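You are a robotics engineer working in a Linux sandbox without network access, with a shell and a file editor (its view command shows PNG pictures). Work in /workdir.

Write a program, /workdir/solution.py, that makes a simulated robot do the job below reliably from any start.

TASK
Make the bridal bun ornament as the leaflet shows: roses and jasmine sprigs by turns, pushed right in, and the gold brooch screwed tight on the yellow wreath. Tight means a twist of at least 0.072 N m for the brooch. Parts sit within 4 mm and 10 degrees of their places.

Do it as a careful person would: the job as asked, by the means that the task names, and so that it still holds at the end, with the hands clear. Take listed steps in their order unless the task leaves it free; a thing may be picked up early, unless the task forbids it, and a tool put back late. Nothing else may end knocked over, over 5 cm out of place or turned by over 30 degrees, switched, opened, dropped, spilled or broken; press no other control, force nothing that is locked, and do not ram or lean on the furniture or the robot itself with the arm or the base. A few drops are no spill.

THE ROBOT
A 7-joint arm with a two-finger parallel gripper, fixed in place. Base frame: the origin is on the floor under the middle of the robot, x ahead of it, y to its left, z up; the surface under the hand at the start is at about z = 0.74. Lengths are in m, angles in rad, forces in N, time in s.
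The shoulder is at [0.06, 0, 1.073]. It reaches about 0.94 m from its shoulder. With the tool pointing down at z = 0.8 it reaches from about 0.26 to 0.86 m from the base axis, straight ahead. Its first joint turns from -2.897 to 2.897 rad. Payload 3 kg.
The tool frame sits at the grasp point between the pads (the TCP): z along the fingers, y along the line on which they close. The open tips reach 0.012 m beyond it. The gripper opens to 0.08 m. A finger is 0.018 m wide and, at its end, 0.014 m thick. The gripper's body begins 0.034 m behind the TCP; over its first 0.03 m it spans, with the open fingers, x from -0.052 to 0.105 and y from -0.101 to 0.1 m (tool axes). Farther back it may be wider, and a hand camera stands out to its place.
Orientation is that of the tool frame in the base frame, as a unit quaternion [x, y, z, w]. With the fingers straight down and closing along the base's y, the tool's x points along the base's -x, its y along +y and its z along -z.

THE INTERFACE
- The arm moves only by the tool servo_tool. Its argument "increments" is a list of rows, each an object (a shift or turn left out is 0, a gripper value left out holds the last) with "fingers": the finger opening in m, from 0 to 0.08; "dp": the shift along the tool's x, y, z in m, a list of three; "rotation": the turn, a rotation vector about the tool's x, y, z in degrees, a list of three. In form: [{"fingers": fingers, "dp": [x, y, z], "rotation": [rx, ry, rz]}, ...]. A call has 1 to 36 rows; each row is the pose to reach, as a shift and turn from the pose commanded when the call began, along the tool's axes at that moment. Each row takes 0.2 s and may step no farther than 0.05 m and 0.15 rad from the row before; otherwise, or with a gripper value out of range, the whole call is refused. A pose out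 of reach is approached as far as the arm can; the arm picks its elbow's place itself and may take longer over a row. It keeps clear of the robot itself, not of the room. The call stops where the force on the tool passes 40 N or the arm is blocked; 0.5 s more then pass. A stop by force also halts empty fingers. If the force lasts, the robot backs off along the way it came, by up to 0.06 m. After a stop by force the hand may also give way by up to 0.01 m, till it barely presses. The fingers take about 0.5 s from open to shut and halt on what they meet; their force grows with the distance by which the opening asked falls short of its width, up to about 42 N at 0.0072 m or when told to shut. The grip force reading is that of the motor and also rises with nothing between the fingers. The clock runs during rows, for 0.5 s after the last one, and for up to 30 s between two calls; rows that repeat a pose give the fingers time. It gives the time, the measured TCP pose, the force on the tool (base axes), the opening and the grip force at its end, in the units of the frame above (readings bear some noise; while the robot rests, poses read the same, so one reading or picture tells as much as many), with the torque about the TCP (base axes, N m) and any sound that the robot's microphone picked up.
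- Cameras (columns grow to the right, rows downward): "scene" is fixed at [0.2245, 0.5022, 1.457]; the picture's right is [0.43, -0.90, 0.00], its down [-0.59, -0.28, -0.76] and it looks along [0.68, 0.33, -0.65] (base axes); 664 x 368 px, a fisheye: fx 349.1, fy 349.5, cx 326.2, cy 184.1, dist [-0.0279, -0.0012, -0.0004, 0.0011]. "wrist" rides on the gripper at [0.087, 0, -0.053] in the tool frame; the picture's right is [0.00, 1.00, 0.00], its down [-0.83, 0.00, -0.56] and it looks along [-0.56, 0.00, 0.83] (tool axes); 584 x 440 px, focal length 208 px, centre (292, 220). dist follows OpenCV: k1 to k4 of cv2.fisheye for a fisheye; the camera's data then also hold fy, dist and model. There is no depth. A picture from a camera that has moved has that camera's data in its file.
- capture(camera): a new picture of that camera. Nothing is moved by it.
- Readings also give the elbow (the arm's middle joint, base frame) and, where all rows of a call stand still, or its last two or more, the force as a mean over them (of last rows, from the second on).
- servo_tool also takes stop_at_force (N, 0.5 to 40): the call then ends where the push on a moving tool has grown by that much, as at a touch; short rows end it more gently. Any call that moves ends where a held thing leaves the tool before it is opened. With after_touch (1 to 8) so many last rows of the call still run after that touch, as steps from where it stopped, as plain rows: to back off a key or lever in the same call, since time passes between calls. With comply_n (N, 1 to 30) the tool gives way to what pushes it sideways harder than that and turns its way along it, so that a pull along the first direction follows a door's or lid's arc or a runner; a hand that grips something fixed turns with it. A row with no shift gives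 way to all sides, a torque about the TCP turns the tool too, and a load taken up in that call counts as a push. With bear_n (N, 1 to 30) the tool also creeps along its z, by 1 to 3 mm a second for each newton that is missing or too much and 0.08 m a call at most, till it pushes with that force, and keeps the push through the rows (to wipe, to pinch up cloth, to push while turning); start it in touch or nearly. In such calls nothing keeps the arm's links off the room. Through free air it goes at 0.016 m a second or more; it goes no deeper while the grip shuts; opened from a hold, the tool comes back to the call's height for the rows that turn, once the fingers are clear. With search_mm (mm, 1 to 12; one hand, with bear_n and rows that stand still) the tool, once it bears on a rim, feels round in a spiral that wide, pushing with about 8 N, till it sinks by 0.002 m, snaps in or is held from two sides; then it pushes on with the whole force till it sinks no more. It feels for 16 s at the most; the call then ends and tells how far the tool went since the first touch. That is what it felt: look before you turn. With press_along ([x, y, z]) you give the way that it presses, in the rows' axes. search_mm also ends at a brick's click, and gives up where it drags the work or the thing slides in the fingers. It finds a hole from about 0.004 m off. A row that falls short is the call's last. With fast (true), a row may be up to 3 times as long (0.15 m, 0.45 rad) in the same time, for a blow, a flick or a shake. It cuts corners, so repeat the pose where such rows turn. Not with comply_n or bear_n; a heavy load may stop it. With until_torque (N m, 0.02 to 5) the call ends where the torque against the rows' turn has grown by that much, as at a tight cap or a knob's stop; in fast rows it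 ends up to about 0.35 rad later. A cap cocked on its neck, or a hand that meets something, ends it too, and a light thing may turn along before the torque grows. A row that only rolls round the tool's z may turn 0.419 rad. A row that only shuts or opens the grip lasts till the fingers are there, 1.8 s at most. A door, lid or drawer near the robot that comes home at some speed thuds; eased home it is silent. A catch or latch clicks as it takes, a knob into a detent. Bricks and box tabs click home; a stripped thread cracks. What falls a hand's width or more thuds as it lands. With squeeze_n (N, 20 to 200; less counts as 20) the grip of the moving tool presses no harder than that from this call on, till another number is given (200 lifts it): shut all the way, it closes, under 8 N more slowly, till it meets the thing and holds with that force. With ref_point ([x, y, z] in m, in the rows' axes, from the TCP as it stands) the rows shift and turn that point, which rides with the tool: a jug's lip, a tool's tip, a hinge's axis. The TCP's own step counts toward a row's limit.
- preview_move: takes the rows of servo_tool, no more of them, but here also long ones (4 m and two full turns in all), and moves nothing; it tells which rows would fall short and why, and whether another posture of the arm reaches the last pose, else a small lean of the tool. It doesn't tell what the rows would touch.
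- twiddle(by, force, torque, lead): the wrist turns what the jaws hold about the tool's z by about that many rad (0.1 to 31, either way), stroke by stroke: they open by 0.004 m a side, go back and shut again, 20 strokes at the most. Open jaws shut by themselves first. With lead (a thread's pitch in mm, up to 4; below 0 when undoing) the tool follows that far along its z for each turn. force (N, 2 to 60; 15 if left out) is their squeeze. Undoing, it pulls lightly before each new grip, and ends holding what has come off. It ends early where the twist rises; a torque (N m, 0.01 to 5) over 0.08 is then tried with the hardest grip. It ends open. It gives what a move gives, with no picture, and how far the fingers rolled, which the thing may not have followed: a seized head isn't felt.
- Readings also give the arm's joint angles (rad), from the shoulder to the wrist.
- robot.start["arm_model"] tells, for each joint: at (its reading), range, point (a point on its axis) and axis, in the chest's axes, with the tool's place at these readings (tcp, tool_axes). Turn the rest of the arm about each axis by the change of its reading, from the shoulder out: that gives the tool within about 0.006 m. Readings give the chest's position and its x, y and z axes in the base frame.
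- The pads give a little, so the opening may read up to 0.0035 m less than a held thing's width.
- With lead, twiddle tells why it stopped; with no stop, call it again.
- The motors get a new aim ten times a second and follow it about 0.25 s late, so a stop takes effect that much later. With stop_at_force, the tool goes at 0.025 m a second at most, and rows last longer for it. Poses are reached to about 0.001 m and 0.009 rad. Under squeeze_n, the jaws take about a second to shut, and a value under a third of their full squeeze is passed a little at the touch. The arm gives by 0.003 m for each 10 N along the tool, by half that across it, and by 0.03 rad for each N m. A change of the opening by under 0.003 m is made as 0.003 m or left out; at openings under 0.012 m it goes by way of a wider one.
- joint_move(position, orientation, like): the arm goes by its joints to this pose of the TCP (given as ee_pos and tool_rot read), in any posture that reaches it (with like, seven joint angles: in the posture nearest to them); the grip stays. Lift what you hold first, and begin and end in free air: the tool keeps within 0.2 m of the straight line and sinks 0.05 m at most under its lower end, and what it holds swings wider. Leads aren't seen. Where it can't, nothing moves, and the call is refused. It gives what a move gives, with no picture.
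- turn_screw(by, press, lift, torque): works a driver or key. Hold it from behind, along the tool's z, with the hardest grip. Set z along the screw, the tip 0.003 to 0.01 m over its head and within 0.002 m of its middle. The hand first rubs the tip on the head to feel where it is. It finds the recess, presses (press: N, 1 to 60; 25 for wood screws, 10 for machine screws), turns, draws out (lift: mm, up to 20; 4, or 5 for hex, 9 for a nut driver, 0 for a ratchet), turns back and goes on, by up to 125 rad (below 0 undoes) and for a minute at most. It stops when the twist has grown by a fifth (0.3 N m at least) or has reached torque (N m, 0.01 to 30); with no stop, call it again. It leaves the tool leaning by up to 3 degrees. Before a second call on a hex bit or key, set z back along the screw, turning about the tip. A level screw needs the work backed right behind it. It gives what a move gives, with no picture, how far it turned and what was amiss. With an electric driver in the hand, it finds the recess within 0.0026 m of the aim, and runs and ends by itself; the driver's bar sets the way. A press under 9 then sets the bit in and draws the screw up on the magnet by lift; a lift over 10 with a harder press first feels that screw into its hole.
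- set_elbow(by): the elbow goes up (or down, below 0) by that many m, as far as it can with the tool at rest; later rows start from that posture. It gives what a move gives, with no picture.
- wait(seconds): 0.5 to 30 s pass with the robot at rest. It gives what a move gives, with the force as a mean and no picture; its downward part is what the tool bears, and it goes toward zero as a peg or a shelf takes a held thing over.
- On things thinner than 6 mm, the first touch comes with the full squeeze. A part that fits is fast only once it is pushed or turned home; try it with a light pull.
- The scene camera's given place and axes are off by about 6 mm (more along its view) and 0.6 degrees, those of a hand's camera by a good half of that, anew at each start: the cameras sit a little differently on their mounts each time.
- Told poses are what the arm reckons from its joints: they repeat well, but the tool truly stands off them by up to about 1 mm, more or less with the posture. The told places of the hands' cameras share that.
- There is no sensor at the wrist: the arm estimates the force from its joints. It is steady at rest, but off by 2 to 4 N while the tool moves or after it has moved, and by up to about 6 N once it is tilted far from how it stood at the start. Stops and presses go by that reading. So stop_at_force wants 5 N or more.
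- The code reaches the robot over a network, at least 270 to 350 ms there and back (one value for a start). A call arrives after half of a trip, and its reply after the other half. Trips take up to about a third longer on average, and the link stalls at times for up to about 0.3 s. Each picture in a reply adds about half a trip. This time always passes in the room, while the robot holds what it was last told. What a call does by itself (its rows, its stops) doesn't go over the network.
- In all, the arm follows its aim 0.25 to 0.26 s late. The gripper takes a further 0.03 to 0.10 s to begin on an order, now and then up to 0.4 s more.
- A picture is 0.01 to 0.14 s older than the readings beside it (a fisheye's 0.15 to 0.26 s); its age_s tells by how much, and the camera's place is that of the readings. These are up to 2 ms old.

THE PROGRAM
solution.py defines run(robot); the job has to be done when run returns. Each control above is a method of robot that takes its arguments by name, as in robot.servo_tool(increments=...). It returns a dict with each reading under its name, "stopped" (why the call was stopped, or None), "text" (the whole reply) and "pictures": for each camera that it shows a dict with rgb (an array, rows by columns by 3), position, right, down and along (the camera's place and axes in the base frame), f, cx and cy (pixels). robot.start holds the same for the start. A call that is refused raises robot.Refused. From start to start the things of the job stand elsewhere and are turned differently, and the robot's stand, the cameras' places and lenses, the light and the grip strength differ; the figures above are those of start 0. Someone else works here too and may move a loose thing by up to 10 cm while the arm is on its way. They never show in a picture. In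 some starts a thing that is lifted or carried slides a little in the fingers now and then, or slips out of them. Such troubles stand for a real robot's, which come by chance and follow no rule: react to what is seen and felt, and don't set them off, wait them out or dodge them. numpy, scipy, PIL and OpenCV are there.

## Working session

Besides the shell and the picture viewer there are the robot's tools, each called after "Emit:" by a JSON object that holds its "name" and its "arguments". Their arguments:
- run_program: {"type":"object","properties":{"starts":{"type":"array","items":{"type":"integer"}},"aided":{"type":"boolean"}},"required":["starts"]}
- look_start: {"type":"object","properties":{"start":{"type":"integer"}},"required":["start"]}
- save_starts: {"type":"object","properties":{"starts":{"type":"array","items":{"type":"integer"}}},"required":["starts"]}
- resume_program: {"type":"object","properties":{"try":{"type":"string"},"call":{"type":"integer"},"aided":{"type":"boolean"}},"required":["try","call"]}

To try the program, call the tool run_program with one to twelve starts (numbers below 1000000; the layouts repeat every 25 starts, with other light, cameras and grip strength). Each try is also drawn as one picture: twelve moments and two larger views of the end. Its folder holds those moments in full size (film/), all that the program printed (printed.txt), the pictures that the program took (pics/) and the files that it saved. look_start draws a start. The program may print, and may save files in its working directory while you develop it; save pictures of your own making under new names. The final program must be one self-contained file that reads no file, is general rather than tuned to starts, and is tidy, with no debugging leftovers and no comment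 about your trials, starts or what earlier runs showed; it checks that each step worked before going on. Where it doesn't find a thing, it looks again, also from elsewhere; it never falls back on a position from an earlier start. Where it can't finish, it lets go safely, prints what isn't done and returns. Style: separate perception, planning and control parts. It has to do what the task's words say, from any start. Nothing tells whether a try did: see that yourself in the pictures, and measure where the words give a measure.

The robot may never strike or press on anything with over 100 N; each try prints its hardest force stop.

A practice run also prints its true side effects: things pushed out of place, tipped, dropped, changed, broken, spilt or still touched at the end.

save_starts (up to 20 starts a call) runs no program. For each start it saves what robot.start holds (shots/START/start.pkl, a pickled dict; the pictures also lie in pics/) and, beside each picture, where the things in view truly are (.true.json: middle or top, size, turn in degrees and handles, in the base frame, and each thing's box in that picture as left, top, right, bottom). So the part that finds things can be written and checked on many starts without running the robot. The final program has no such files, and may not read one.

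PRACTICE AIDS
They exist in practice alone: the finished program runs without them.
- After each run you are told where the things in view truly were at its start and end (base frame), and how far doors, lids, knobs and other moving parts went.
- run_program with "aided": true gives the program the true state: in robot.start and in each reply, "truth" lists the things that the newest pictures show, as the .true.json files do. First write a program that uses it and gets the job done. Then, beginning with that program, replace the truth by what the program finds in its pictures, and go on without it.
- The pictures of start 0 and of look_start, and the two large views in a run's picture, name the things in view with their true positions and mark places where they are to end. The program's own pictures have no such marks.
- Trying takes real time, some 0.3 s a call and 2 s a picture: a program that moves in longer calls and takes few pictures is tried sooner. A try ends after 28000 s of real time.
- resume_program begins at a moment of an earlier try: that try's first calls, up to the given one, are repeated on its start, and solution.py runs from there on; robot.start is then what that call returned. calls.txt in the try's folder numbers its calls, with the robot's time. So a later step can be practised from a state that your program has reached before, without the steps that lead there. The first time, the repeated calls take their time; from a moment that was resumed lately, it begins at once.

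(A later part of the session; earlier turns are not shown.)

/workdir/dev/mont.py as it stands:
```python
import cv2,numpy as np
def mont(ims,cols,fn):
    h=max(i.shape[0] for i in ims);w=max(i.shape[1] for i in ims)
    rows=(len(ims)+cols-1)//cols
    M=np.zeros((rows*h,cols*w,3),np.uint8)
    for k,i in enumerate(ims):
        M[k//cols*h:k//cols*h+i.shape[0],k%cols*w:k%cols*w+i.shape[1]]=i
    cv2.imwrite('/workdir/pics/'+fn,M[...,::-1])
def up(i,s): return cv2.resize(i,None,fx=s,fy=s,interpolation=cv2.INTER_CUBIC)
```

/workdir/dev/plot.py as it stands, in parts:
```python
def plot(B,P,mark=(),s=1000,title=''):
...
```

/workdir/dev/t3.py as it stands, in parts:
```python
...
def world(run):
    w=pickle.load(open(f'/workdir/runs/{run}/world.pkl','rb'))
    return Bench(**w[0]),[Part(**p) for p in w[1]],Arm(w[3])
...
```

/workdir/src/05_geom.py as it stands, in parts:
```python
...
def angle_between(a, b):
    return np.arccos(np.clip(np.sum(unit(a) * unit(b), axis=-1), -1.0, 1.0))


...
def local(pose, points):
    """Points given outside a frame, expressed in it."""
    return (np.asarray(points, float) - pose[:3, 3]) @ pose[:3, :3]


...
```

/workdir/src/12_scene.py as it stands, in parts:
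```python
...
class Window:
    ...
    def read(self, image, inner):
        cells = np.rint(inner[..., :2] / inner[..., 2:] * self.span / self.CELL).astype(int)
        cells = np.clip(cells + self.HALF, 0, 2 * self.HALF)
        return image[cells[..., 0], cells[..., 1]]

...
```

```bash
cd /workdir; cat src/24_grasp.py src/30_rig.py
```

```text
@dataclass
class Grip:
    """A way to hold a part: the part in the tool's frame, how wide the fingers open for it,
    how wide it is between them, and what speaks against holding it so."""
    held: Part
    opening: float
    width: float
    cost: float


@dataclass
class Placing:
    """Where a held part is let go: the part there, the tool's pose, the shift from there to
    where the last straight move begins, and the seat on the bun if it is one."""
    part: Part
    pose: np.ndarray
    back: np.ndarray
    cost: float
    seat: object = None

    def way(self):
        return np.array([shifted(self.pose, share * self.back) for share in (1.0, 0.5, 0.0)])


@dataclass
class Pick:
    """A part, how it is to be gripped and the tool's pose for that."""
    part: Part
    grip: Grip
    pose: np.ndarray
    cost: float

    def way(self):
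        return np.array([shifted(self.pose, share * HOVER * UP) for share in (1.0, 0.5, 0.0)])


def holding_poses(held, part, rolls):
    """The tool's poses that put the held part where `part` is, one for each roll about its
    axis; at no roll the fingers close along a level line."""
    side = unit(np.cross(held.axis, np.cross([0.0, 1.0, 0.0], held.axis)))
    inner = np.column_stack([side, np.cross(held.axis, side), held.axis])
    outer = np.column_stack([*across(part.axis), part.axis])
    rotations = outer @ turn(np.outer(rolls, UP)) @ inner.T
    return frame(rotations, part.centre - rotations @ held.centre)


def aligned(pose, held, part):
    """The pose nearest to the given one that puts the held part where `part` is."""
    axis = pose[:3, :3] @ held.axis
    rotation = turn(unit(np.cross(axis, part.axis)) * angle_between(axis, part.axis)) @ pose[:3, :3]
    return frame(rotation, part.centre - rotation @ held.centre)


def pin_grips(kind, slant, skew=0.0, by_stem=False):
    """The grips of a pin whose stem points `slant` off the fingers, towards the camera, and
    `skew` towards one finger: deep and shallow ones, with more and with less room."""
    axis = -np.array([np.sin(slant) * np.cos(skew), np.sin(skew), np.cos(slant) * np.cos(skew)])
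    place, width, depths, openings = STEM_GRIP if by_stem else HEAD_GRIP
    low, high = hand_boxes(width + 0.002)
    grips = []
    for depth, shallow in depths:
        held = Part(kind, depth * UP - place * axis, axis)
        if all(np.all(box_gap(held.balls[:, :3], *box) > held.balls[:, 3] - 1e-4) for box in zip(low, high)):
            grips += [Grip(held, opening, width, shallow + narrow + 5 * abs(skew))
                      for opening, narrow in openings]
    return grips


def picks_of(arm, obstacles, part, grips):
    """The picks of a part with these grips that there is room and reach for, the best first."""
    picks = []
    for opening in {grip.opening for grip in grips}:
        tries = []
        for grip in (grip for grip in grips if grip.opening == opening):
            poses = holding_poses(grip.held, part, FINE_ROLLS)
            tries += [(grip, pose) for pose in poses[(poses[:, 2, 2] < -0.5) & (np.abs(poses[:, 2, 1]) < 0.36)]]
        if tries:
            poses = np.array([pose for _, pose in tries])
            costs = pose_costs(arm, obstacles, poses, opening, (0.0005, 0.004), HOVER * UP)
            costs += 4 * np.abs(poses[:, 2, 1]) + [grip.cost for grip, _ in tries]
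            picks += [Pick(part, *tries[k], costs[k]) for k in ranked(costs)]
    return sorted(picks, key=lambda pick: pick.cost)


def seated_pin(bench, seat):
    """The pin that belongs in an eyelet, pushed right in: roses and jasmine go by turns."""
    mouths, axes = eyelets()
    pin = Part(PIN_KINDS[seat % 2], mouths[seat] + SEATED_HEIGHT * axes[seat], axes[seat])
    return pin.moved(bench.bun)


def seatings(arm, obstacles, bench, held, seats):
    """The ways to set a held pin into one of the eyelets, the best first. Where the fingers
    don't fit between its neighbours, it is let go before it is home."""
    placings = []
    for seat, (short, cost) in product(seats, ((0.003, 0.0), (0.008, 0.5), (0.012, 1.2))):
        home = seated_pin(bench, seat)
        part, back = replace(home, centre=home.at(short)), (0.04 - short) * home.axis
        poses = holding_poses(held, part, ROLLS)
        poses = poses[poses[:, 2, 2] < -0.45]
        if len(poses):
            costs = pose_costs(arm, obstacles, poses, LET_GO_OPENING, (0.002, 0.007), back)
            costs += cost + 1 + poses[:, 2, 2]
            placings += [Placing(part, poses[k], back, costs[k], seat) for k in ranked(costs)[:2]]
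    return sorted(placings, key=lambda placing: placing.cost)


def resting_places(arm, obstacles, bench, kind):
    """Pins lying in clear spots where they are easy to take up for the bun, as (cost, pin)."""
    spots = table_grid(bench.board, 0.0)[::10, ::10].reshape(-1, 3)
    spots = spots[np.all(np.abs(local(bench.board, spots)[:, :2]) < BOARD_HALF - 0.022, axis=1)]
    room = np.min(cdist(spots, obstacles.balls[:, :3]) - obstacles.balls[:, 3], axis=1)
    spots, room = spots[room > 0.028] + HEAD_RADIUS * UP, room[room > 0.028]
    grip, places = pin_grips(kind, np.radians(40))[2], []
    for axis in heading(np.radians(np.arange(0, 360, 20))):
        pose, = (pose for pose in holding_poses(grip.held, Part(kind, 0 * UP, axis), [0, np.pi])
                 if pose[2, 2] < 0)
        costs = pose_costs(arm, obstacles, shifted(pose, spots), 0.05, (0.0005, 0.004))
        costs += ramp(-room, -0.05, -0.028)
        tips = spots + PIN_TIP * axis
        costs[(obstacles.gap(tips) < 0.012) | (bench.floor_at(tips) < bench.board[2, 3])] = np.inf
        places += [(costs[k], Part(kind, spots[k], axis)) for k in ranked(costs)[:2]]
    return places


def layings(arm, obstacles, grip, places):
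    """The ways to lay a held pin down in one of the resting places, the best first."""
    placings = []
    for (cost, pin), (dip, height, doubt) in product(places, LAYING_DIPS):
        part = Part(pin.kind, pin.centre + (height - HEAD_RADIUS) * UP,
                    np.cos(dip) * pin.axis + np.sin(dip) * UP)
        placings += [Placing(part, pose, HOVER * UP, cost + doubt)
                     for pose in holding_poses(grip.held, part, [0, np.pi]) if pose[2, 2] < -0.5]
    if not placings:
        return []
    poses = np.array([placing.pose for placing in placings])
    costs = pose_costs(arm, obstacles, poses, grip.width + 0.012, (0.001, 0.005))
    costs += [placing.cost for placing in placings]
    return [replace(placings[k], cost=costs[k]) for k in ranked(costs)]


def can_seat(grip):
    """Whether a grip leaves a pin's stem free and holds it squarely, pointing ahead."""
    return grip.width > HEAD_RADIUS and abs(grip.held.axis[1]) < 0.2 and grip.held.axis[2] < -0.3


def plan_pin(arm, obstacles, bench, pin, seats, makeshift):
    """The picks of a pin, costed with the best that can follow each: setting it into an
    eyelet, or else laying it down for a better grip. Makeshift grips are askew or by the stem."""
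    @lru_cache(maxsize=None)
    def places():
        return resting_places(arm, obstacles, bench, pin.kind)

    styles = MAKESHIFT_STYLES if makeshift else MAKESHIFT_STYLES[:1]
    grips = [grip for slant, style in product(SLANTS, styles) for grip in pin_grips(pin.kind, slant, *style)]
    plans, sequels, best = [], {}, np.inf
    for pick in picks_of(arm, obstacles, pin, grips):
        grip = pick.grip
        key = (grip.width, *grip.held.axis)
        if key not in sequels and pick.cost < best + 1:
            follow, extra = seatings(arm, obstacles, bench, grip.held, seats) if can_seat(grip) else [], 0.0
            if not follow and pick.cost + REGRIP_COST < best + 1:
                follow, extra = layings(arm, obstacles, grip, places()), REGRIP_COST
            sequels[key] = follow[0].cost + extra if follow else np.inf
        cost = pick.cost + sequels.get(key, np.inf)
        if np.isfinite(cost):
            plans.append(replace(pick, cost=cost))
            best = min(best, cost)
    return sorted(plans, key=lambda pick: pick.cost)


def pressings(arm, obstacles, pin):
    """The ways to set the shut fingertips on a seated pin's head, the best first."""
    placings, back = [], 0.022 * pin.axis
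    for slant in np.radians([0, -10, 10, -20, 20]):
        tips = Part(pin.kind, np.array([0.0, 0.0, FINGERTIP]), -turn([0, slant, 0]) @ UP)
        poses = holding_poses(replace(tips, centre=tips.at(-HEAD_TOP)), pin, ROLLS)
        costs = pose_costs(arm, obstacles, poses, 0.0, (0.002, 0.007), back) + 8 * abs(slant)
        placings += [Placing(pin, poses[k], back, costs[k]) for k in ranked(costs)]
    return placings


def nearest_first(arm, pose, options):
    """Picks or placings in the order of their cost, with the turn of the wrist added."""
    def effort(option):
        yaws = pose_states(arm, np.array([pose, option.pose]))[:, 3]
        return option.cost + 0.15 * abs(yaws[1] - yaws[0])
    return sorted(options, key=effort)


# =============================================================================
# Control
# =============================================================================

MAX_ROWS, WIDE_OPEN, SQUEEZE = 34, 0.08, 30


class Setback(Exception):
    """A step did not work out; the job looks again and tries anew."""


class Rig:
    """The robot's moves and readings."""

    def __init__(self, robot):
        self.robot, self.arm, self.camera = robot, Arm(robot.start), Camera()
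        self.held = None
        self.note(robot.start)

    def note(self, reply):
        self.pose = frame(Rotation.from_quat(reply["tool_rot"]).as_matrix(), reply["ee_pos"])
        self.joints = np.array(reply["joint angles"])
        self.opening = float(reply["grip_width"])
        self.force = np.array(reply["force"])
        self.reply = reply

    def view(self, reply=None):
        reply = reply or self.robot.capture(camera="wrist")
        return View(reply["pictures"]["wrist"], self.camera, self.pose, self.opening)

    def follow(self, poses, fingers=None, **options):
        """Runs the poses as rows; tells whether it got through without a stop."""
        for first in range(0, len(poses), MAX_ROWS):
            steps = np.linalg.inv(self.pose) @ poses[first:first + MAX_ROWS]
            steps = np.concatenate([line(np.eye(4), steps[0], 0.048), steps[1:]])
            rows = [{"dp": step[:3, 3].tolist(),
                     "rotation": np.degrees(rotvec_of(step[:3, :3])).tolist(),
                     **({} if fingers is None else {"fingers": float(fingers)})} for step in steps]
            self.note(self.robot.servo_tool(increments=rows, **options))
            aim = poses[min(first + MAX_ROWS, len(poses)) - 1]
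            if self.reply["stopped"] or not self.is_at(aim, 0.015):
                return False
        return True

    def is_at(self, pose, within):
        shift, swing = strides(np.array([self.pose, pose]))
        return shift[0] < within and swing[0] < within / 0.1

    def slide(self, pose, step=0.012, **options):
        """Goes straight to a pose, by `step` a row."""
        return self.follow(line(self.pose, pose, step), **options)

    def set_fingers(self, opening, **options):
        self.note(self.robot.servo_tool(increments=[{"fingers": float(opening)}], **options))

    def raise_elbow(self):
        """Brings the elbow back up if it has drifted to the side."""
        best, _ = self.arm.postures(self.pose[None])
        heights = self.arm.chain(np.array([best[0], self.joints]))[1][:, 3, 2]
        if heights[0] - heights[1] > 0.015:
            self.note(self.robot.set_elbow(by=float(heights[0] - heights[1])))

    def travel(self, goals, obstacles, opening=None):
        """Goes through free air to the first of the goals that there is a way to, and tells
        which that is. A goal is a series of poses: the arm stops at the first one, in a
        posture from which it can go on to the others."""
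        self.raise_elbow()
        widest = self.opening if opening is None else max(opening, self.opening)
        for index, goal in enumerate(goals[:6]):
            route = plan_route(self.arm, self.joints, self.pose, goal[0], obstacles, widest, self.held)
            if route is not None and track(self.arm, route[1], goal, obstacles) is not None:
                if not self.follow(route[0], opening):
                    raise Setback("the arm was held up on its way")
                return index
        raise Setback("there is no free way")
```

```bash
cd /workdir; cat src/40_job.py; cat dev/rt.py; cat dev/lib.py
```

```text
class Scout:
    """Takes the camera round, and keeps what is known of the bench and the parts."""

    def __init__(self, rig):
        self.rig, self.bench = rig, None
        self.loose, self.fitted = [], {}

    def obstacles(self, without=None):
        parts = [*self.loose, *self.fitted.values()]
        return obstacles_at(self.bench, [part for part in parts if part is not without])

    def look(self, target, eye, yaw, obstacles=None):
        """A view of the target from about that eye and yaw."""
        rig, obstacles = self.rig, obstacles or self.obstacles()
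        opening = WIDE_OPEN if rig.held is None else None
        poses = vantages(rig.arm, obstacles, target, eye, yaw, opening or rig.opening, rig.held)
        rig.travel(poses[:, None], obstacles, opening)
        return rig.view()

    def tour(self, stops, obstacles=None):
        """Views from stops given in the board's frame as (target, eye, yaw in degrees)."""
        board = self.bench.board
        facing = np.arctan2(board[1, 0], board[0, 0])
        return [self.look(carry(board, target), carry(board, eye), facing + np.radians(yaw), obstacles)
                for target, eye, yaw in stops]

    def seek_board(self):
        """Follows what shows of the board, or else looks round, till one view holds all of it."""
        rig = self.rig
        view = rig.view(rig.robot.start)
        ahead = rig.arm.bearing(rig.pose[:3, 3])
        for swing in (0.0, 0.7, -0.7, 1.4, -1.4):
            for _ in range(3):
                board, whole = find_board(view)
                if whole:
                    return board, view
                if board is None or norm(board[:2, 3]) > 0.95:
                    break
                view = self.overlook(board[:3, 3])
            view = self.overlook(0.6 * heading(ahead + swing) + TABLE_Z * UP)
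        raise Setback("the board is not to be seen")

    def overlook(self, spot):
        bearing = self.rig.arm.bearing(spot)
        return self.look(spot, spot + 0.38 * UP - 0.15 * heading(bearing), bearing, unknown_room())

    def map_bench(self):
        """Finds the board, calibrates the camera on it and maps all that lies round it."""
        board, overview = self.seek_board()
        self.rig.camera.learn_colours(overview, board)
        self.bench = survey_bench([overview], board, board @ frame(np.eye(3), BUN_ON_BOARD))
        obstacles = self.obstacles()
        views = [overview, *self.tour(FRONT_STOPS + BUN_STOPS + BACK_STOPS, obstacles)]
        frames = calibrate(self.rig.camera, views, board)
        if frames is None:
            raise Setback("the views of the board do not agree")
        self.bench = survey_bench(views, *frames)
        self.loose = find_parts(views, self.bench)

    def missing(self):
        """The kinds of which fewer parts are known than there should be."""
        kinds = [part.kind for part in (*self.loose, *self.fitted.values())]
        return [kind for kind, count in STOCK.items() if kinds.count(kind) < count]

    def survey(self):
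        """Looks over the whole bench and finds the loose parts anew."""
        views = self.tour(SURVEY_STOPS)
        self.loose = find_parts(views, self.bench, list(self.fitted.values()))

    def close_ups(self, target, yaw, height=0.14):
        """Two near views of a spot, from either side."""
        eye = target + height * UP - 0.04 * heading(yaw)
        eyes = sorted((eye + side * heading(yaw + np.pi / 2) for side in (-0.05, 0.05)),
                      key=lambda eye: norm(eye - carry(self.rig.pose, CAMERA_ON_TOOL)))
        return [self.look(target, eye, yaw) for eye in eyes]

    def inspect(self, part, yaw):
        """Places a part and its neighbours anew from close by, and gives the part."""
        views = self.close_ups(part.centre, yaw)
        near = [other for other in self.loose if norm(other.centre - part.centre) < 0.075
                and all(view.shows(other.balls[:, :3]).all() for view in views)]
        found = {}
        for old in dict.fromkeys([part, *near]):
            self.loose.remove(old)
            found[old] = find_again(views, self.bench, old, [*self.loose, *self.fitted.values()])
            self.loose += [found[old]] if found[old] else []
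        if self.missing():
            self.loose += find_parts(views, self.bench, [*self.loose, *self.fitted.values()])
        if found[part] is None:
            raise Setback(f"the {part.kind} is not where it was")
        return found[part]


class Job:
    """The steps of the job."""

    def __init__(self, robot):
        self.rig = Rig(robot)
        self.scout = Scout(self.rig)

    def free_seats(self, kind):
        return [seat for seat in range(PIN_KINDS.index(kind), 10, 2) if seat not in self.scout.fitted]

    def plan(self, pin, seats):
        """The picks for a pin; makeshift grips only come in where no plain one is good."""
        for makeshift in (False, True):
            picks = plan_pin(self.rig.arm, self.scout.obstacles(pin), self.scout.bench, pin, seats, makeshift)
            if picks and picks[0].cost < GOOD_COST:
                break
        return nearest_first(self.rig.arm, self.rig.pose, picks[:12])

    def go_to(self, options, obstacles, opening=None):
        """Goes to where the last straight move of the best reachable pick or placing begins."""
        options = nearest_first(self.rig.arm, self.rig.pose, options)
        return options[self.rig.travel([option.way() for option in options], obstacles, opening)]

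    def take(self, picks):
        """Grips a part and lifts it."""
        rig, scout = self.rig, self.scout
        pick = self.go_to(picks, scout.obstacles(), picks[0].grip.opening)
        rig.view()
        if not rig.slide(pick.pose, 0.005, fingers=pick.grip.opening, stop_at_force=8) and not rig.is_at(pick.pose, 0.003):
            rig.slide(pick.way()[0])
            raise Setback("the hand met something on its way down")
        rig.set_fingers(0.0, squeeze_n=SQUEEZE)
        if abs(rig.opening - pick.grip.width + 0.0015) > 0.004:
            rig.set_fingers(pick.grip.opening)
            rig.slide(pick.way()[0])
            raise Setback("the fingers missed")
        held = pick.part.moved(np.linalg.inv(rig.pose))
        rig.held = replace(held, centre=held.centre * [1, 0, 1] + pick.grip.held.centre * [0, 1, 0])
        scout.loose.remove(pick.part)
        self.check_grip()
        rig.slide(pick.way()[0], 0.008)
        self.check_grip()
        return replace(pick.grip, held=rig.held)

    def check_grip(self):
        self.rig.view()

    def let_go(self, opening, back):
        rig = self.rig
        rig.set_fingers(opening)
        part, rig.held = rig.held.moved(rig.pose), None
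        rig.slide(shifted(rig.pose, back), 0.008)
        return part

    def lay_down(self, grip):
        rig, scout = self.rig, self.scout
        obstacles = scout.obstacles()
        places = resting_places(rig.arm, obstacles, scout.bench, grip.held.kind)
        placing = self.go_to(layings(rig.arm, obstacles, grip, places)[:40], obstacles)
        self.check_grip()
        rig.slide(aligned(placing.pose, rig.held, placing.part), 0.005, stop_at_force=7)
        scout.loose.append(self.let_go(grip.width + 0.012, placing.back))

    def insert(self, placings):
        rig, scout = self.rig, self.scout
        placing = self.go_to(placings, scout.obstacles())
        home = seated_pin(scout.bench, placing.seat)
        self.check_grip()
        rig.slide(aligned(placing.pose, rig.held, replace(home, centre=home.at(0.028))), 0.005)
        self.check_grip()
        rig.slide(aligned(placing.pose, rig.held, placing.part), 0.002, stop_at_force=15)
        self.check_grip()
        scout.fitted[placing.seat] = self.let_go(LET_GO_OPENING, placing.back)
        self.press(placing.seat)

    def press(self, seat):
        rig, scout = self.rig, self.scout
        home = seated_pin(scout.bench, seat)
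        rig.set_fingers(0.0)
        placing = self.go_to(pressings(rig.arm, scout.obstacles(scout.fitted[seat]), home), scout.obstacles())
        rig.view()
        rig.slide(shifted(placing.pose, -0.016 * home.axis), 0.0025, stop_at_force=28)
        rig.slide(placing.way()[0])
        rig.view()
        scout.fitted[seat] = home

    def advance_pins(self, kind):
        """Takes the easiest pin of a kind and sets it in the bun, or lays it down for a better grip."""
        rig, scout, seats = self.rig, self.scout, self.free_seats(kind)
        plans = [self.plan(pin, seats) for pin in scout.loose if pin.kind == kind]
        pick = min((picks[0] for picks in plans if picks), key=lambda pick: pick.cost)
        pin = scout.inspect(pick.part, yaw_and_lean(pick.pose[:3, :3])[0])
        grip = self.take(self.plan(pin, seats))
        placings = seatings(rig.arm, scout.obstacles(), scout.bench, grip.held, seats) if can_seat(grip) else []
        if placings:
            self.insert(placings)
        else:
            self.lay_down(grip)
# runtime dev helpers: loads src, logs views and calls
exec(open('/workdir/dev/lib.py').read())
import traceback
LOG=[];DBG=open('dbg.txt','w')
def dbg(*a): print(*a,file=DBG,flush=True)
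_view=Rig.view
def caller(skip=('follow','slide','travel','go_to','look','_v','set_fingers','_note','<listcomp>')):
    f=sys._getframe(1)
    while f.f_code.co_name in skip: f=f.f_back
    return f.f_code.co_name
def _v(self,reply=None):
    reply=reply or self.robot.capture(camera='wrist')
    v=_view(self,reply)
    o={'pictures':{'wrist':reply['pictures']['wrist']},'truth':reply.get('truth'),'last':{k:x for k,x in self.reply.items() if k not in('truth','pictures')},'held':self.held and (self.held.kind,self.held.centre,self.held.axis)}
    v.n=len(LOG);v.truth=reply.get('truth');LOG.append((caller(),o))
    s=''
    if self.held is not None and v.truth and any(self.held.kind in t['name'] for t in v.truth):
        e,dt,tt=match(self.held.moved(self.pose),v.truth);s=f'held err(tool) {np.round(e@self.pose[:3,:3],1)} dtilt {dt:.0f} tilt {tt}'
    dbg('  view',v.n,caller(),s)
    return v
Rig.view=_v
_n=Rig.note
def _note(self,r):
    _n(self,r)
    extra=[l for l in r.get('text','').split('\n') if l.split(':')[0] not in r and l.strip()] if hasattr(self,'began') else ''
    self.began=1;aim=getattr(self,'aim',None);e=''
    if aim is not None: d=np.linalg.inv(self.pose)@aim;e=f'err {np.round(d[:3,3]*1000,1)} {np.degrees(norm(rotvec_of(d[:3,:3]))):.1f}'
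    dbg(f"{r['clock']:.1f} {caller()} w{self.opening*1000:.1f} F{np.round(self.force).astype(int)} {e}",r.get('stopped') or '',extra or '')
Rig.note=_note
_fo=Rig.follow
def follow(self,poses,*a,**k):
    self.aim=poses[-1]
    try: return _fo(self,poses,*a,**k)
    finally: self.aim=None
Rig.follow=follow
def gname(g): return ('S' if g.width<.01 else 'a')+'%.0f'%np.degrees(np.arctan2(-g.held.axis[0],-g.held.axis[2]))+('k%.0f'%np.degrees(np.arcsin(-g.held.axis[1])) if abs(g.held.axis[1])>.1 else '')
_take=Job.take
def take(self,picks):
    if picks:
        p=picks[0];tr=LOG[-1][1]['truth'];m=match(p.part,tr) if tr else (0,0,round(np.degrees(angle_between(p.part.axis,UP))))
        dbg('TAKE',p.part.kind,np.round(local(self.scout.bench.board,p.part.centre)*1000),gname(p.grip),f'c{p.cost:.1f} err',np.round(m[0],1),round(m[1]),'tilt',m[2])
    return _take(self,picks)
Job.take=take
def save(scout):
    pickle.dump(LOG,open('log.pkl','wb'))
    if scout.bench: pickle.dump(({k:v for k,v in vars(scout.bench).items() if k!='fixtures'},[dict(kind=p.kind,centre=p.centre,axis=p.axis) for p in scout.loose],vars(scout.rig.camera),{k:v for k,v in scout.rig.robot.start.items() if k!='pictures'}),open('world.pkl','wb'))
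def judge(bench,truth):
    out=[]
    for k in range(10):
        h=seated_pin(bench,k)
        if any(h.kind in t['name'] for t in truth):
            e,dt,_=match(h,truth)
            if norm(e)<25: out.append(f'{k}:{-e@h.axis:.1f}/{norm(np.cross(e,h.axis)):.1f}/{dt:.0f}')
    return ' '.join(out)
def resumed(robot,run):
    w=pickle.load(open(f'/workdir/runs/{run}/world.pkl','rb'))
    for k,v in w[3].items(): robot.start.setdefault(k,v)
    j=Job(robot);j.scout.bench=Bench(**w[0]);j.scout.loose=[Part(**p) for p in w[1]];vars(j.rig.camera).update(w[2])
    return j
import glob,pickle,sys,json,time
sys.path.insert(0,'/workdir/dev')
for _f in sorted(glob.glob('/workdir/src/*.py')): exec(compile(open(_f).read(),_f,'exec'))
from mont import *
np.set_printoptions(precision=4,suppress=True,linewidth=170)
def load(run):
    L=pickle.load(open(f'/workdir/runs/{run}/log.pkl','rb'));m=Camera();V=[]
    for t,o in L:
        p=o['pictures']['wrist']
        if 'last' in o:
            l=o['last'];tool=frame(Rotation.from_quat(l['tool_rot']).as_matrix(),l['ee_pos']);w=l['grip_width']
        else:
            c=frame(np.column_stack([p['right'],p['down'],p['along']]),p['position'])
            tool=c@np.linalg.inv(frame(np.column_stack([[0,1,0],[-.828,0,-.561],[-.561,0,.828]]),[0.086,0.001,-0.055]));w=0.08
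        v=View(p,m,tool,w);v.tag=t;v.truth=o.get('truth');V.append(v)
    return V,m
def full(run):
    V,m=load(run);w=pickle.load(open(f'/workdir/runs/{run}/world.pkl','rb'));vars(m).update(w[2])
    return V,Bench(**w[0]),[Part(**p) for p in w[1]],Arm(w[3])
OFF={'rose':-0.016,'jasmine':-0.016,'wreath':-0.0057,'brooch':-0.008}
def match(p,truth):
    c=p.at(OFF[p.kind]);t=min([t for t in truth if p.kind in t['name']],key=lambda t:norm(c-t['centre']))
    return (c-t['centre'])*1000,np.degrees(angle_between(p.axis,UP))-t['tilt'],t['tilt']
def crop(v,p,parts=(),r=0.05,n=240):
    u=v.project(p);h=r*v.focal/max(local(v.pose,p)[2],0.03);s=n/2/h
    g=np.stack(np.meshgrid((np.arange(n)-n/2)/s,(np.arange(n)-n/2)/s),-1)+u
    im=np.uint8(v.at_pixels(g)).copy()
    for q in parts:
        if q.kind in OUTLINES:
            for t,pts,_ in outline_of(v,q):
                for w in (v.project(pts)-u)*s+n/2: cv2.circle(im,(int(round(w[0])),int(round(w[1]))),0,(255,255,0),-1)
        else: cv2.drawMarker(im,tuple(int(round(x)) for x in (v.project(q.centre)-u)*s+n/2),(0,255,0),0,8)
    return im
```

```bash
cd /workdir; cat dev/s5.py; echo ------; cat dev/s7.py; echo -----; cat dev/s9.py; echo -----; cat dev/s10.py
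```

```text
exec(open('/workdir/dev/rt.py').read())
FORCES=[8,14,20,28,35,10,10,10]
def J(j,tag):
    v=j.rig.view();print(tag,'v',v.n,'F',np.round(j.rig.force,1),'w',round(j.rig.opening*1000,1),j.rig.reply['grip_force'],judge(j.scout.bench,v.truth),(j.rig.reply['stopped'] or '')[:60],j.rig.reply.get('sound',''))
def take(self,picks):
    rig,scout=self.rig,self.scout
    pick=self.go_to(picks,scout.obstacles(),picks[0].grip.opening)
    rig.view()
    rig.slide(pick.pose,0.005,fingers=pick.grip.opening,stop_at_force=8)
    rig.set_fingers(0.019 if pick.grip.width>0.01 else 0.0025)
    held=pick.part.moved(np.linalg.inv(rig.pose))
    rig.held=replace(held,centre=held.centre*[1,0,1]+pick.grip.held.centre*[0,1,0])
    scout.loose.remove(pick.part)
    rig.slide(pick.way()[0],0.008);J(self,'lifted '+gname(pick.grip))
    return replace(pick.grip,held=rig.held)
def insert(self,placings):
    rig,scout=self.rig,self.scout
    placing=self.go_to(placings,scout.obstacles())
    home=seated_pin(scout.bench,placing.seat)
    rig.view()
    for d in (0.028,0.020,0.014,0.009,0.005)+((0.002,0,-0.002) if len(scout.fitted)==0 else ()):
        rig.slide(aligned(placing.pose,rig.held,replace(home,centre=home.at(d))),0.002,stop_at_force=12);J(self,f' ins{placing.seat} {d}')
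    scout.fitted[placing.seat]=self.let_go(LET_GO_OPENING,placing.back);J(self,' let go')
    seat=placing.seat
    rig.set_fingers(0.0)
    placing=self.go_to(pressings(rig.arm,scout.obstacles(scout.fitted[seat]),home),scout.obstacles())
    f=FORCES.pop(0)
    rig.slide(shifted(placing.pose,-0.012*home.axis),0.001,stop_at_force=f)
    J(self,f' press {f} at {(rig.pose[:3,3]-placing.pose[:3,3])@home.axis*1000:.1f}')
    rig.slide(placing.way()[0]);J(self,' after')
    scout.fitted[seat]=home
Job.take=take;Job.insert=insert
def run(robot):
    j=Job(robot);s=j.scout
    try:
        s.map_bench()
        for k in ['rose']*5+['jasmine']*2:
            try: j.advance_pins(k)
            except Setback as e:
                print('SETBACK',e)
                if j.rig.held: break
                if s.missing(): s.survey()
    finally: save(s)
------
exec(open('/workdir/dev/rt.py').read())
def run(robot):
    j=resumed(robot,'019_start1');s=j.scout;rig=j.rig
    def J(tag,kind):
        v=rig.view();t=[t for t in v.truth if kind in t['name']];B=s.bench
        r=rig.reply;extra=[l for l in r.get('text','').split('\n') if l.split(':')[0] not in r and l.strip()]
        print(tag,'v',v.n,'tcp',np.round(local(B.bun,rig.pose[:3,3])*1000,1),'F',np.round(rig.force),'w',round(rig.opening*1000,1),r['grip_force'],t and (np.round(local(B.bun,t[0]['centre'])*1000,1),t[0]['tilt'],t[0]['yaw']),(r['stopped'] or '')[:70],extra or '')
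    def above(p,z,opening):
        poses=frame(tool_rotation(np.radians(np.arange(0,360,15)),np.zeros((24,3))),p+z*UP)
        c=pose_costs(rig.arm,s.obstacles(),poses,opening,(0.002,0.02))
        c+=0.2*np.abs(pose_states(rig.arm,poses)[:,3]-pose_states(rig.arm,rig.pose[None])[0,3])
        poses=poses[ranked(c)]
        return poses[rig.travel(poses[:,None],s.obstacles(),None if rig.held else opening)]
    try:
        B=s.bench;fy=np.arctan2(B.board[1,1],B.board[0,1]);p=Part('wreath',carry(B.board,[-0.2746,-0.0002,0.0215]),UP);s.loose+=[p,Part('brooch',carry(B.board,[0.27,0,0.027]),UP)]
        P=above(p.centre,0.04,0.07);J('over','wreath')
        rig.slide(shifted(P,-0.036*UP),0.004,stop_at_force=6)
        for w in (0.058,0.054,0.050,0.046):
            rig.set_fingers(w);J(f'grip{w}','wreath')
            if rig.reply['grip_force']>3: break
        h=p.moved(np.linalg.inv(rig.pose));rig.held=replace(h,centre=h.centre*[1,0,1]);s.loose.remove(p)
        rig.slide(P,0.008);J('lifted','wreath')
        top=B.bun[:3,3]+POST_HEIGHT*UP
        P=above(top,0.04,0.056);J('over post','wreath')
        rig.slide(aligned(P,rig.held,Part('wreath',top+0.016*UP,UP)),0.003);J('near','wreath')
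        rig.slide(aligned(P,rig.held,Part('wreath',top+0.005*UP,UP)),0.001,stop_at_force=5);J('down','wreath')
        j.let_go(0.06,0.04*UP);J('let go','wreath')
        p=s.inspect([p for p in s.loose if p.kind=='brooch'][0],fy);print(local(B.board,p.centre))
        P=above(p.centre,0.04,0.045);J('over','brooch')
        rig.slide(shifted(P,-0.037*UP),0.004,stop_at_force=6)
        rig.set_fingers(0.028);J('grip28','brooch')
        h=p.moved(np.linalg.inv(rig.pose));rig.held=replace(h,centre=h.centre*[1,0,1]);s.loose.remove(p)
        rig.slide(P,0.008);J('lifted','brooch')
        P=above(top,0.04,0.03);J('over post','brooch')
        rig.slide(aligned(P,rig.held,Part('brooch',top+0.021*UP,UP)),0.003);J('near','brooch')
        rig.slide(aligned(P,rig.held,Part('brooch',top+0.008*UP,UP)),0.0007,stop_at_force=5);J('down','brooch')
        for k in range(4):
            rig.note(robot.twiddle(by=15,force=15,torque=0.09,lead=1.0));J('tw','brooch');print({k:v for k,v in rig.reply.items() if k not in robot.start},rig.reply['wrist_torque'])
    finally: save(s)
-----
exec(open('/workdir/dev/rt.py').read())
def sk_grips(kind,skew,place,depth):
    out=[];skew=np.radians(skew)
    for slant in SLANTS:
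      for sk in (skew,-skew):
        axis=-np.array([np.sin(slant)*np.cos(sk),np.sin(sk),np.cos(slant)*np.cos(sk)])
        held=Part(kind,depth*UP-place*axis,axis)
        for op in np.arange(0.034,0.08,0.003):
            if all(np.all(box_gap(held.balls[:,:3],*box)>held.balls[:,3]+0.001) for box in zip(*hand_boxes(op))):
                out.append(Grip(held,op+0.002,0.03,0));break
    return out
def run(robot):
    j=Job(robot);s=j.scout;rig=j.rig
    try:
        s.map_bench();done=[]
        for skew,place,depth,last in TESTS:
            best=None
            mk=lambda p:picks_of(rig.arm,s.obstacles(p),p,sk_grips(p.kind,skew,place,depth))
            for p in s.loose:
                if p.kind not in PIN_KINDS or abs(p.axis[2])>0.6: continue
                pk=mk(p)
                if pk:
                    pk[0].cost+=3*sum(norm(p.centre-d)<0.025 for d in done)
                    if best is None or pk[0].cost<best.cost: best=pk[0]
            if best is None: print('none',skew);continue
            try:
                p=s.inspect(best.part,yaw_and_lean(best.pose[:3,:3])[0]);done+=[p.centre]*(9 if last else 1);kind=p.kind
                tr=LOG[-1][1]['truth'];t=min([t for t in tr if kind in t['name']],key=lambda t:norm(p.at(-0.016)-t['centre']))
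                pk=mk(p);pick=j.go_to(pk[:10],s.obstacles(),pk[0].grip.opening)
                rig.slide(pick.pose,0.005,fingers=pick.grip.opening,stop_at_force=8)
                out=[];w=pick.grip.opening;first=None
                while w>0.01:
                    w=last or w-0.0032;rig.set_fingers(w);f=rig.reply['grip_force']
                    if f>0.7: out.append((round(w*1000,1),round(rig.opening*1000,1),f));first=first or w+0.003
                    if last or first and w<0.75*first: break
                rig.view()
                rig.slide(pick.way()[0],0.008);v=rig.view();st=rig.reply['stopped']
                t2=min([x for x in v.truth if x['name']==t['name']],key=lambda x:norm(rig.pose[:3,3]-x['centre']))
                print(kind,t['centre'][:2],gname(pick.grip),place,depth,str(out).replace('np.float64',''),bool(st),'w',round(rig.opening*1000,1),rig.reply['grip_force'],'dz',round(t2['centre'][2]-t['centre'][2],3),t['tilt'],t2['tilt'],t2['yaw']-t['yaw'],'v',v.n)
                rig.slide(shifted(pick.pose,0.002*UP),0.008)
                rig.set_fingers(pick.grip.opening);rig.slide(pick.way()[0]);rig.view()
            except Setback as e: print(skew,e)
    finally: save(s)
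TESTS=[(45,0,0.005,0),(45,0,0.005,0),(60,0,0.005,0),(60,0,0.005,0),(60,0,0.009,0),(72,0,0.005,0),(72,0,0.005,0),(88,-0.016,0.008,0),(88,-0.016,0.01,0),(88,0.002,0.021,0),(75,0.001,0.021,0),(0,0,0.005,0.015),(0,0,0.005,0.012),(0,0,0.005,0.009)]
-----
exec(open('/workdir/dev/rt.py').read())
def run(robot):
    j=Job(robot);s=j.scout;rig=j.rig
    R=lambda:f"{rig.opening*1000:.1f}/{rig.reply['grip_force']:.0f}{'!' if rig.reply['stopped'] else ''}"
    try:
        rig.set_fingers(0);print('shut',R());rig.set_fingers(0.08)
        s.map_bench();done=[]
        for style,cmds in TESTS:
            best=None
            mk=lambda p:picks_of(rig.arm,s.obstacles(p),p,[g for sl in SLANTS[::2] for g in pin_grips(p.kind,sl,0,style=='stem')])
            for p in s.loose:
                if p.kind not in PIN_KINDS or any(norm(p.centre-d)<0.02 for d in done): continue
                pk=mk(p)
                if pk and (best is None or pk[0].cost<best.cost): best=pk[0]
            if best is None: print('none',style);continue
            try:
                p=s.inspect(best.part,yaw_and_lean(best.pose[:3,:3])[0]);done.append(p.centre);pk=mk(p)
                if not pk: continue
                pick=j.go_to(pk[:10],s.obstacles(),pk[0].grip.opening)
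                rig.slide(pick.pose,0.005,fingers=pick.grip.opening,stop_at_force=8)
                out=[]
                for k in range(6):
                    t0=rig.reply['clock']
                    rig.note(robot.servo_tool(increments=[{'fingers':w/1000} for w in cmds]));a=R()+f"({rig.reply['clock']-t0:.1f})"
                    rig.note(robot.wait(seconds=1));out.append(a+'>'+R())
                    rig.set_fingers(pick.grip.opening)
                print(p.kind[0],np.round(p.centre[:2],2),gname(pick.grip),cmds,' '.join(out))
                rig.slide(pick.way()[0]);rig.view()
            except Setback as e: print(style,e)
    finally: save(s)
TESTS=[('stem',[2.5]),('head',[23]),('head',[21.5]),('head',[20]),('head',[18.5]),('head',[17]),('head',[15]),('head',[13]),('head',[30,26.5,23,19.5])]
```

```bash
cd /workdir; cat dev/t3.py; cat dev/mont.py; cat dev/plot.py; cat dev/all.txt; ls runs | tr '\n' ' '; nproc; df -h . | tail -1
```

```text
exec(open('/workdir/dev/lib.py').read());exec(open('/workdir/dev/plot.py').read())
def world(run):
    w=pickle.load(open(f'/workdir/runs/{run}/world.pkl','rb'))
    return Bench(**w[0]),[Part(**p) for p in w[1]],Arm(w[3])
def gname(g): return ('S' if g.width<.01 else 'a')+'%.0f'%np.degrees(np.arctan2(-g.held.axis[0],-g.held.axis[2]))+('k%.0f'%np.degrees(np.arcsin(-g.held.axis[1])) if abs(g.held.axis[1])>.1 else '')
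def one(run):
    B,P,arm=world(run);t0=time.time();s=run[9:]+' ';P0=list(P);stuck=[]
    for kind in PIN_KINDS:
        fit=[seated_pin(B,k) for k in range(0,10,2)] if kind=='jasmine' else []
        for mk in (0,1,1):
            for p in [p for p in P if p.kind==kind]:
                pl=plan_pin(arm,obstacles_at(B,[q for q in P if q is not p]+fit),B,p,range(PIN_KINDS.index(kind),10,2),mk)
                if pl and (mk or pl[0].cost<7): P.remove(p);s+='%s%.0f:%s,%.1f '%(kind[0],np.degrees(angle_between(p.axis,UP)),gname(pl[0].grip),pl[0].cost) if pl[0].cost>5 else '. ' if pl[0].cost<3 else 'o '
        stuck+=[p for p in P if p.kind==kind];P=[p for p in P if p.kind!=kind]
    return s+'STUCK '*len(stuck)+'%.0fs'%(time.time()-t0),plot(B,P0,stuck,950,run[9:]) if stuck else None
if __name__=='__main__':
    from multiprocessing import Pool
    ims=[]
    for s,im in Pool(2).imap(one,sys.argv[1:]):
        print(s,flush=True);ims+=[] if im is None else [im]
    if ims: mont(ims,2,'m1.png')
import cv2,numpy as np
def mont(ims,cols,fn):
    h=max(i.shape[0] for i in ims);w=max(i.shape[1] for i in ims)
    rows=(len(ims)+cols-1)//cols
    M=np.zeros((rows*h,cols*w,3),np.uint8)
    for k,i in enumerate(ims):
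        M[k//cols*h:k//cols*h+i.shape[0],k%cols*w:k%cols*w+i.shape[1]]=i
    cv2.imwrite('/workdir/pics/'+fn,M[...,::-1])
def up(i,s): return cv2.resize(i,None,fx=s,fy=s,interpolation=cv2.INTER_CUBIC)
def plot(B,P,mark=(),s=1000,title=''):
    im=np.full((int(.44*s),int(.9*s),3),(215,185,140),np.uint8)
    px=lambda p:tuple(int(v) for v in (local(B.board,p)[:2]*[1,-1]+[.45,.23])*s)
    cv2.rectangle(im,px(carry(B.board,[-.32,-.115,0])),px(carry(B.board,[.32,.115,0])),(60,130,220),-1)
    cv2.circle(im,px(B.bun[:3,3]),int(.068*s),(30,30,30),-1)
    for h in carry(B.board,HOLDERS): cv2.circle(im,px(h),int(.009*s),(140,90,40),-1)
    cv2.line(im,px(carry(B.leaflet,[-.21,0,0])),px(carry(B.leaflet,[.21,0,0])),(0,0,0),2)
    for c in B.clutter: cv2.circle(im,px(c),int(.02*s),(120,120,120),1)
    cv2.line(im,px(carry(B.board,[-.6,B.edges[2],0])),px(carry(B.board,[.6,B.edges[2],0])),(0,0,0),1)
    for p in P:
        col={'rose':(200,0,0),'jasmine':(255,255,255),'wreath':(240,220,0),'brooch':(200,160,0)}[p.kind]
        cv2.circle(im,px(p.centre),int({'wreath':.028,'brooch':.016}.get(p.kind,.0135)*s),col,-1)
        if p.kind in PIN_KINDS: cv2.line(im,px(p.at(-.006)),px(p.at(PIN_TIP)),(0,110,0),3)
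        if any(p is m for m in mark): cv2.circle(im,px(p.centre),int(.02*s),(255,0,255),2)
    cv2.putText(im,title,(5,20),0,.6,(0,0,0),1)
    return im
009_start0 008_start1 008_start2 008_start3 008_start4 008_start5 008_start6 008_start7 010_start8 010_start9 010_start10 010_start11 010_start12 010_start13 010_start14 010_start15 010_start16 011_start17 011_start18 011_start19 011_start20 011_start21 011_start22 011_start23 011_start24
002_start1 004_start0 005_start5 006_start9 007_start11 008_start0 008_start1 008_start2 008_start3 008_start4 008_start5 008_start6 008_start7 009_start0 010_start10 010_start11 010_start12 010_start13 010_start14 010_start15 010_start16 010_start8 010_start9 011_start17 011_start18 011_start19 011_start20 011_start21 011_start22 011_start23 011_start24 012_start4 013_start1 014_start1 015_start1 016_start1 017_start1 018_start1 019_start1 020_start1 021_start1 022_start1 023_start1 024_start1 025_start1 026_start3 027_start0 027_start3 2
/dev/vda        252G  2.4G   79G   3% /
```

View /workdir/start0/pics/000_scene.png

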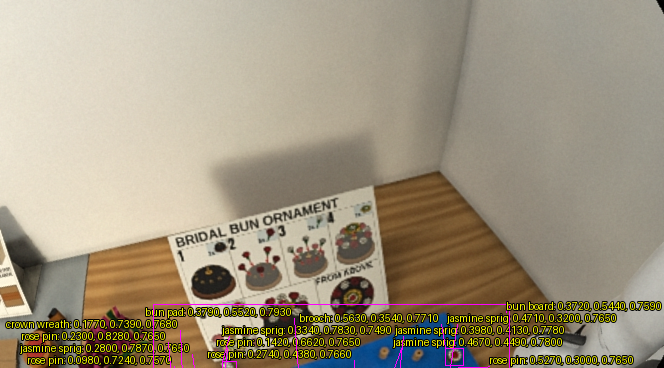

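```bash
cd /workdir; cat > dev/t5.py <<'E'
exec(open('/workdir/dev/t3.py').read().split("def one")[0])
ims=[]
for r in open('/workdir/dev/all.txt').read().split():
    B,P,arm=world(r);ims.append(plot(B,P,(),520,r[9:]))
    print(r[9:],np.round(B.board[:2,3],2),round(np.degrees(np.arctan2(B.board[1,0],B.board[0,0]))),np.round(B.edges,2),np.round(local(B.board,arm.shoulder),2),sorted(int(np.degrees(angle_between(p.axis,UP))) for p in P if p.kind in PIN_KINDS))
mont(ims,4,'m1.png')
E
OMP_NUM_THREADS=1 python dev/t5.py
```

```text
0 [0.37 0.54] -45 [-0.58  0.61 -0.2 ] [ 0.16 -0.6   0.32] [0, 57, 71, 88, 88, 89, 89, 89, 179, 179]
1 [0.41 0.51] -45 [-0.58  0.62 -0.2 ] [ 0.11 -0.61  0.32] [53, 70, 81, 87, 88, 91, 92, 175, 179, 179]
2 [0.41 0.58] -45 [-0.58  0.62 -0.2 ] [ 0.16 -0.66  0.32] [72, 87, 87, 87, 88, 91, 92, 93, 178]
3 [0.37 0.62] -45 [-0.58  0.62 -0.2 ] [ 0.21 -0.66  0.32] [0, 53, 57, 88, 88, 89, 90, 90, 91, 92]
4 [0.44 0.55] -45 [-0.58  0.62 -0.2 ] [ 0.12 -0.66  0.32] [57, 74, 86, 87, 89, 91, 91, 92, 138, 176]
5 [0.37 0.54] -45 [-0.58  0.62 -0.2 ] [ 0.16 -0.61  0.32] [69, 72, 87, 87, 90, 92, 138, 138, 139, 178]
6 [0.44 0.54] -45 [-0.58  0.61 -0.2 ] [ 0.11 -0.66  0.32] [52, 87, 87, 89, 89, 89, 90, 91, 138, 178]
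7 [0.41 0.51] -45 [-0.58  0.61 -0.2 ] [ 0.11 -0.61  0.32] [0, 71, 72, 83, 86, 91, 122, 137, 177, 179]
8 [0.41 0.58] -45 [-0.58  0.61 -0.2 ] [ 0.16 -0.66  0.32] [68, 69, 86, 89, 90, 91, 91, 91, 138, 139]
9 [0.41 0.44] -45 [-0.58  0.56 -0.2 ] [ 0.06 -0.56  0.32] [0, 0, 69, 71, 88, 88, 90, 90, 138, 179]
10 [0.37 0.54] -45 [-0.58  0.61 -0.2 ] [ 0.16 -0.6   0.32] [88, 88, 88, 89, 89, 90, 90, 90, 91, 179]
11 [0.37 0.54] -45 [-0.58  0.61 -0.2 ] [ 0.16 -0.61  0.32] [0, 0, 57, 71, 89, 89, 90, 90, 91, 178]
12 [0.41 0.51] -45 [-0.58  0.62 -0.2 ] [ 0.11 -0.61  0.32] [58, 71, 88, 88, 89, 90, 91, 138, 178, 179]
13 [0.44 0.47] -45 [-0.58  0.62 -0.2 ] [ 0.06 -0.61  0.32] [58, 71, 71, 87, 88, 88, 89, 89, 90, 179]
14 [0.34 0.58] -45 [-0.58  0.61 -0.2 ] [ 0.21 -0.61  0.32] [87, 88, 88, 88, 89, 89, 138, 178, 179, 179]
15 [0.41 0.58] -45 [-0.58  0.62 -0.2 ] [ 0.16 -0.66  0.32] [0, 52, 88, 89, 89, 90, 90, 91, 139, 179]
16 [0.44 0.47] -45 [-0.58  0.57 -0.2 ] [ 0.06 -0.61  0.32] [56, 57, 73, 88, 89, 89, 89, 91, 91, 96]
17 [0.3  0.61] -45 [-0.58  0.57 -0.2 ] [ 0.26 -0.61  0.32] [0, 87, 88, 88, 88, 89, 90, 138, 179, 179]
18 [0.37 0.54] -45 [-0.58  0.55 -0.2 ] [ 0.17 -0.61  0.32] [0, 53, 57, 88, 89, 89, 90, 90, 179, 179]
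19 [0.34 0.58] -45 [-0.58  0.61 -0.2 ] [ 0.21 -0.61  0.32] [0, 69, 88, 89, 89, 90, 90, 93, 139, 179]
20 [0.44 0.55] -45 [-0.58  0.62 -0.2 ] [ 0.11 -0.66  0.32] [87, 88, 88, 88, 89, 89, 89, 90, 131, 179]
21 [0.41 0.51] -45 [-0.58  0.53 -0.2 ] [ 0.11 -0.61  0.32] [82, 88, 89, 89, 90, 90, 138, 138, 139, 178]
22 [0.48 0.58] -45 [-0.58  0.61 -0.2 ] [ 0.11 -0.71  0.32] [0, 0, 58, 87, 87, 89, 89, 90, 91, 178]
23 [0.34 0.58] -45 [-0.58  0.61 -0.2 ] [ 0.21 -0.61  0.32] [0, 72, 86, 89, 89, 89, 89, 90, 92, 137]
24 [0.44 0.54] -45 [-0.58  0.61 -0.2 ] [ 0.11 -0.66  0.32] [59, 85, 86, 86, 89, 91, 91, 138, 179, 179]
```

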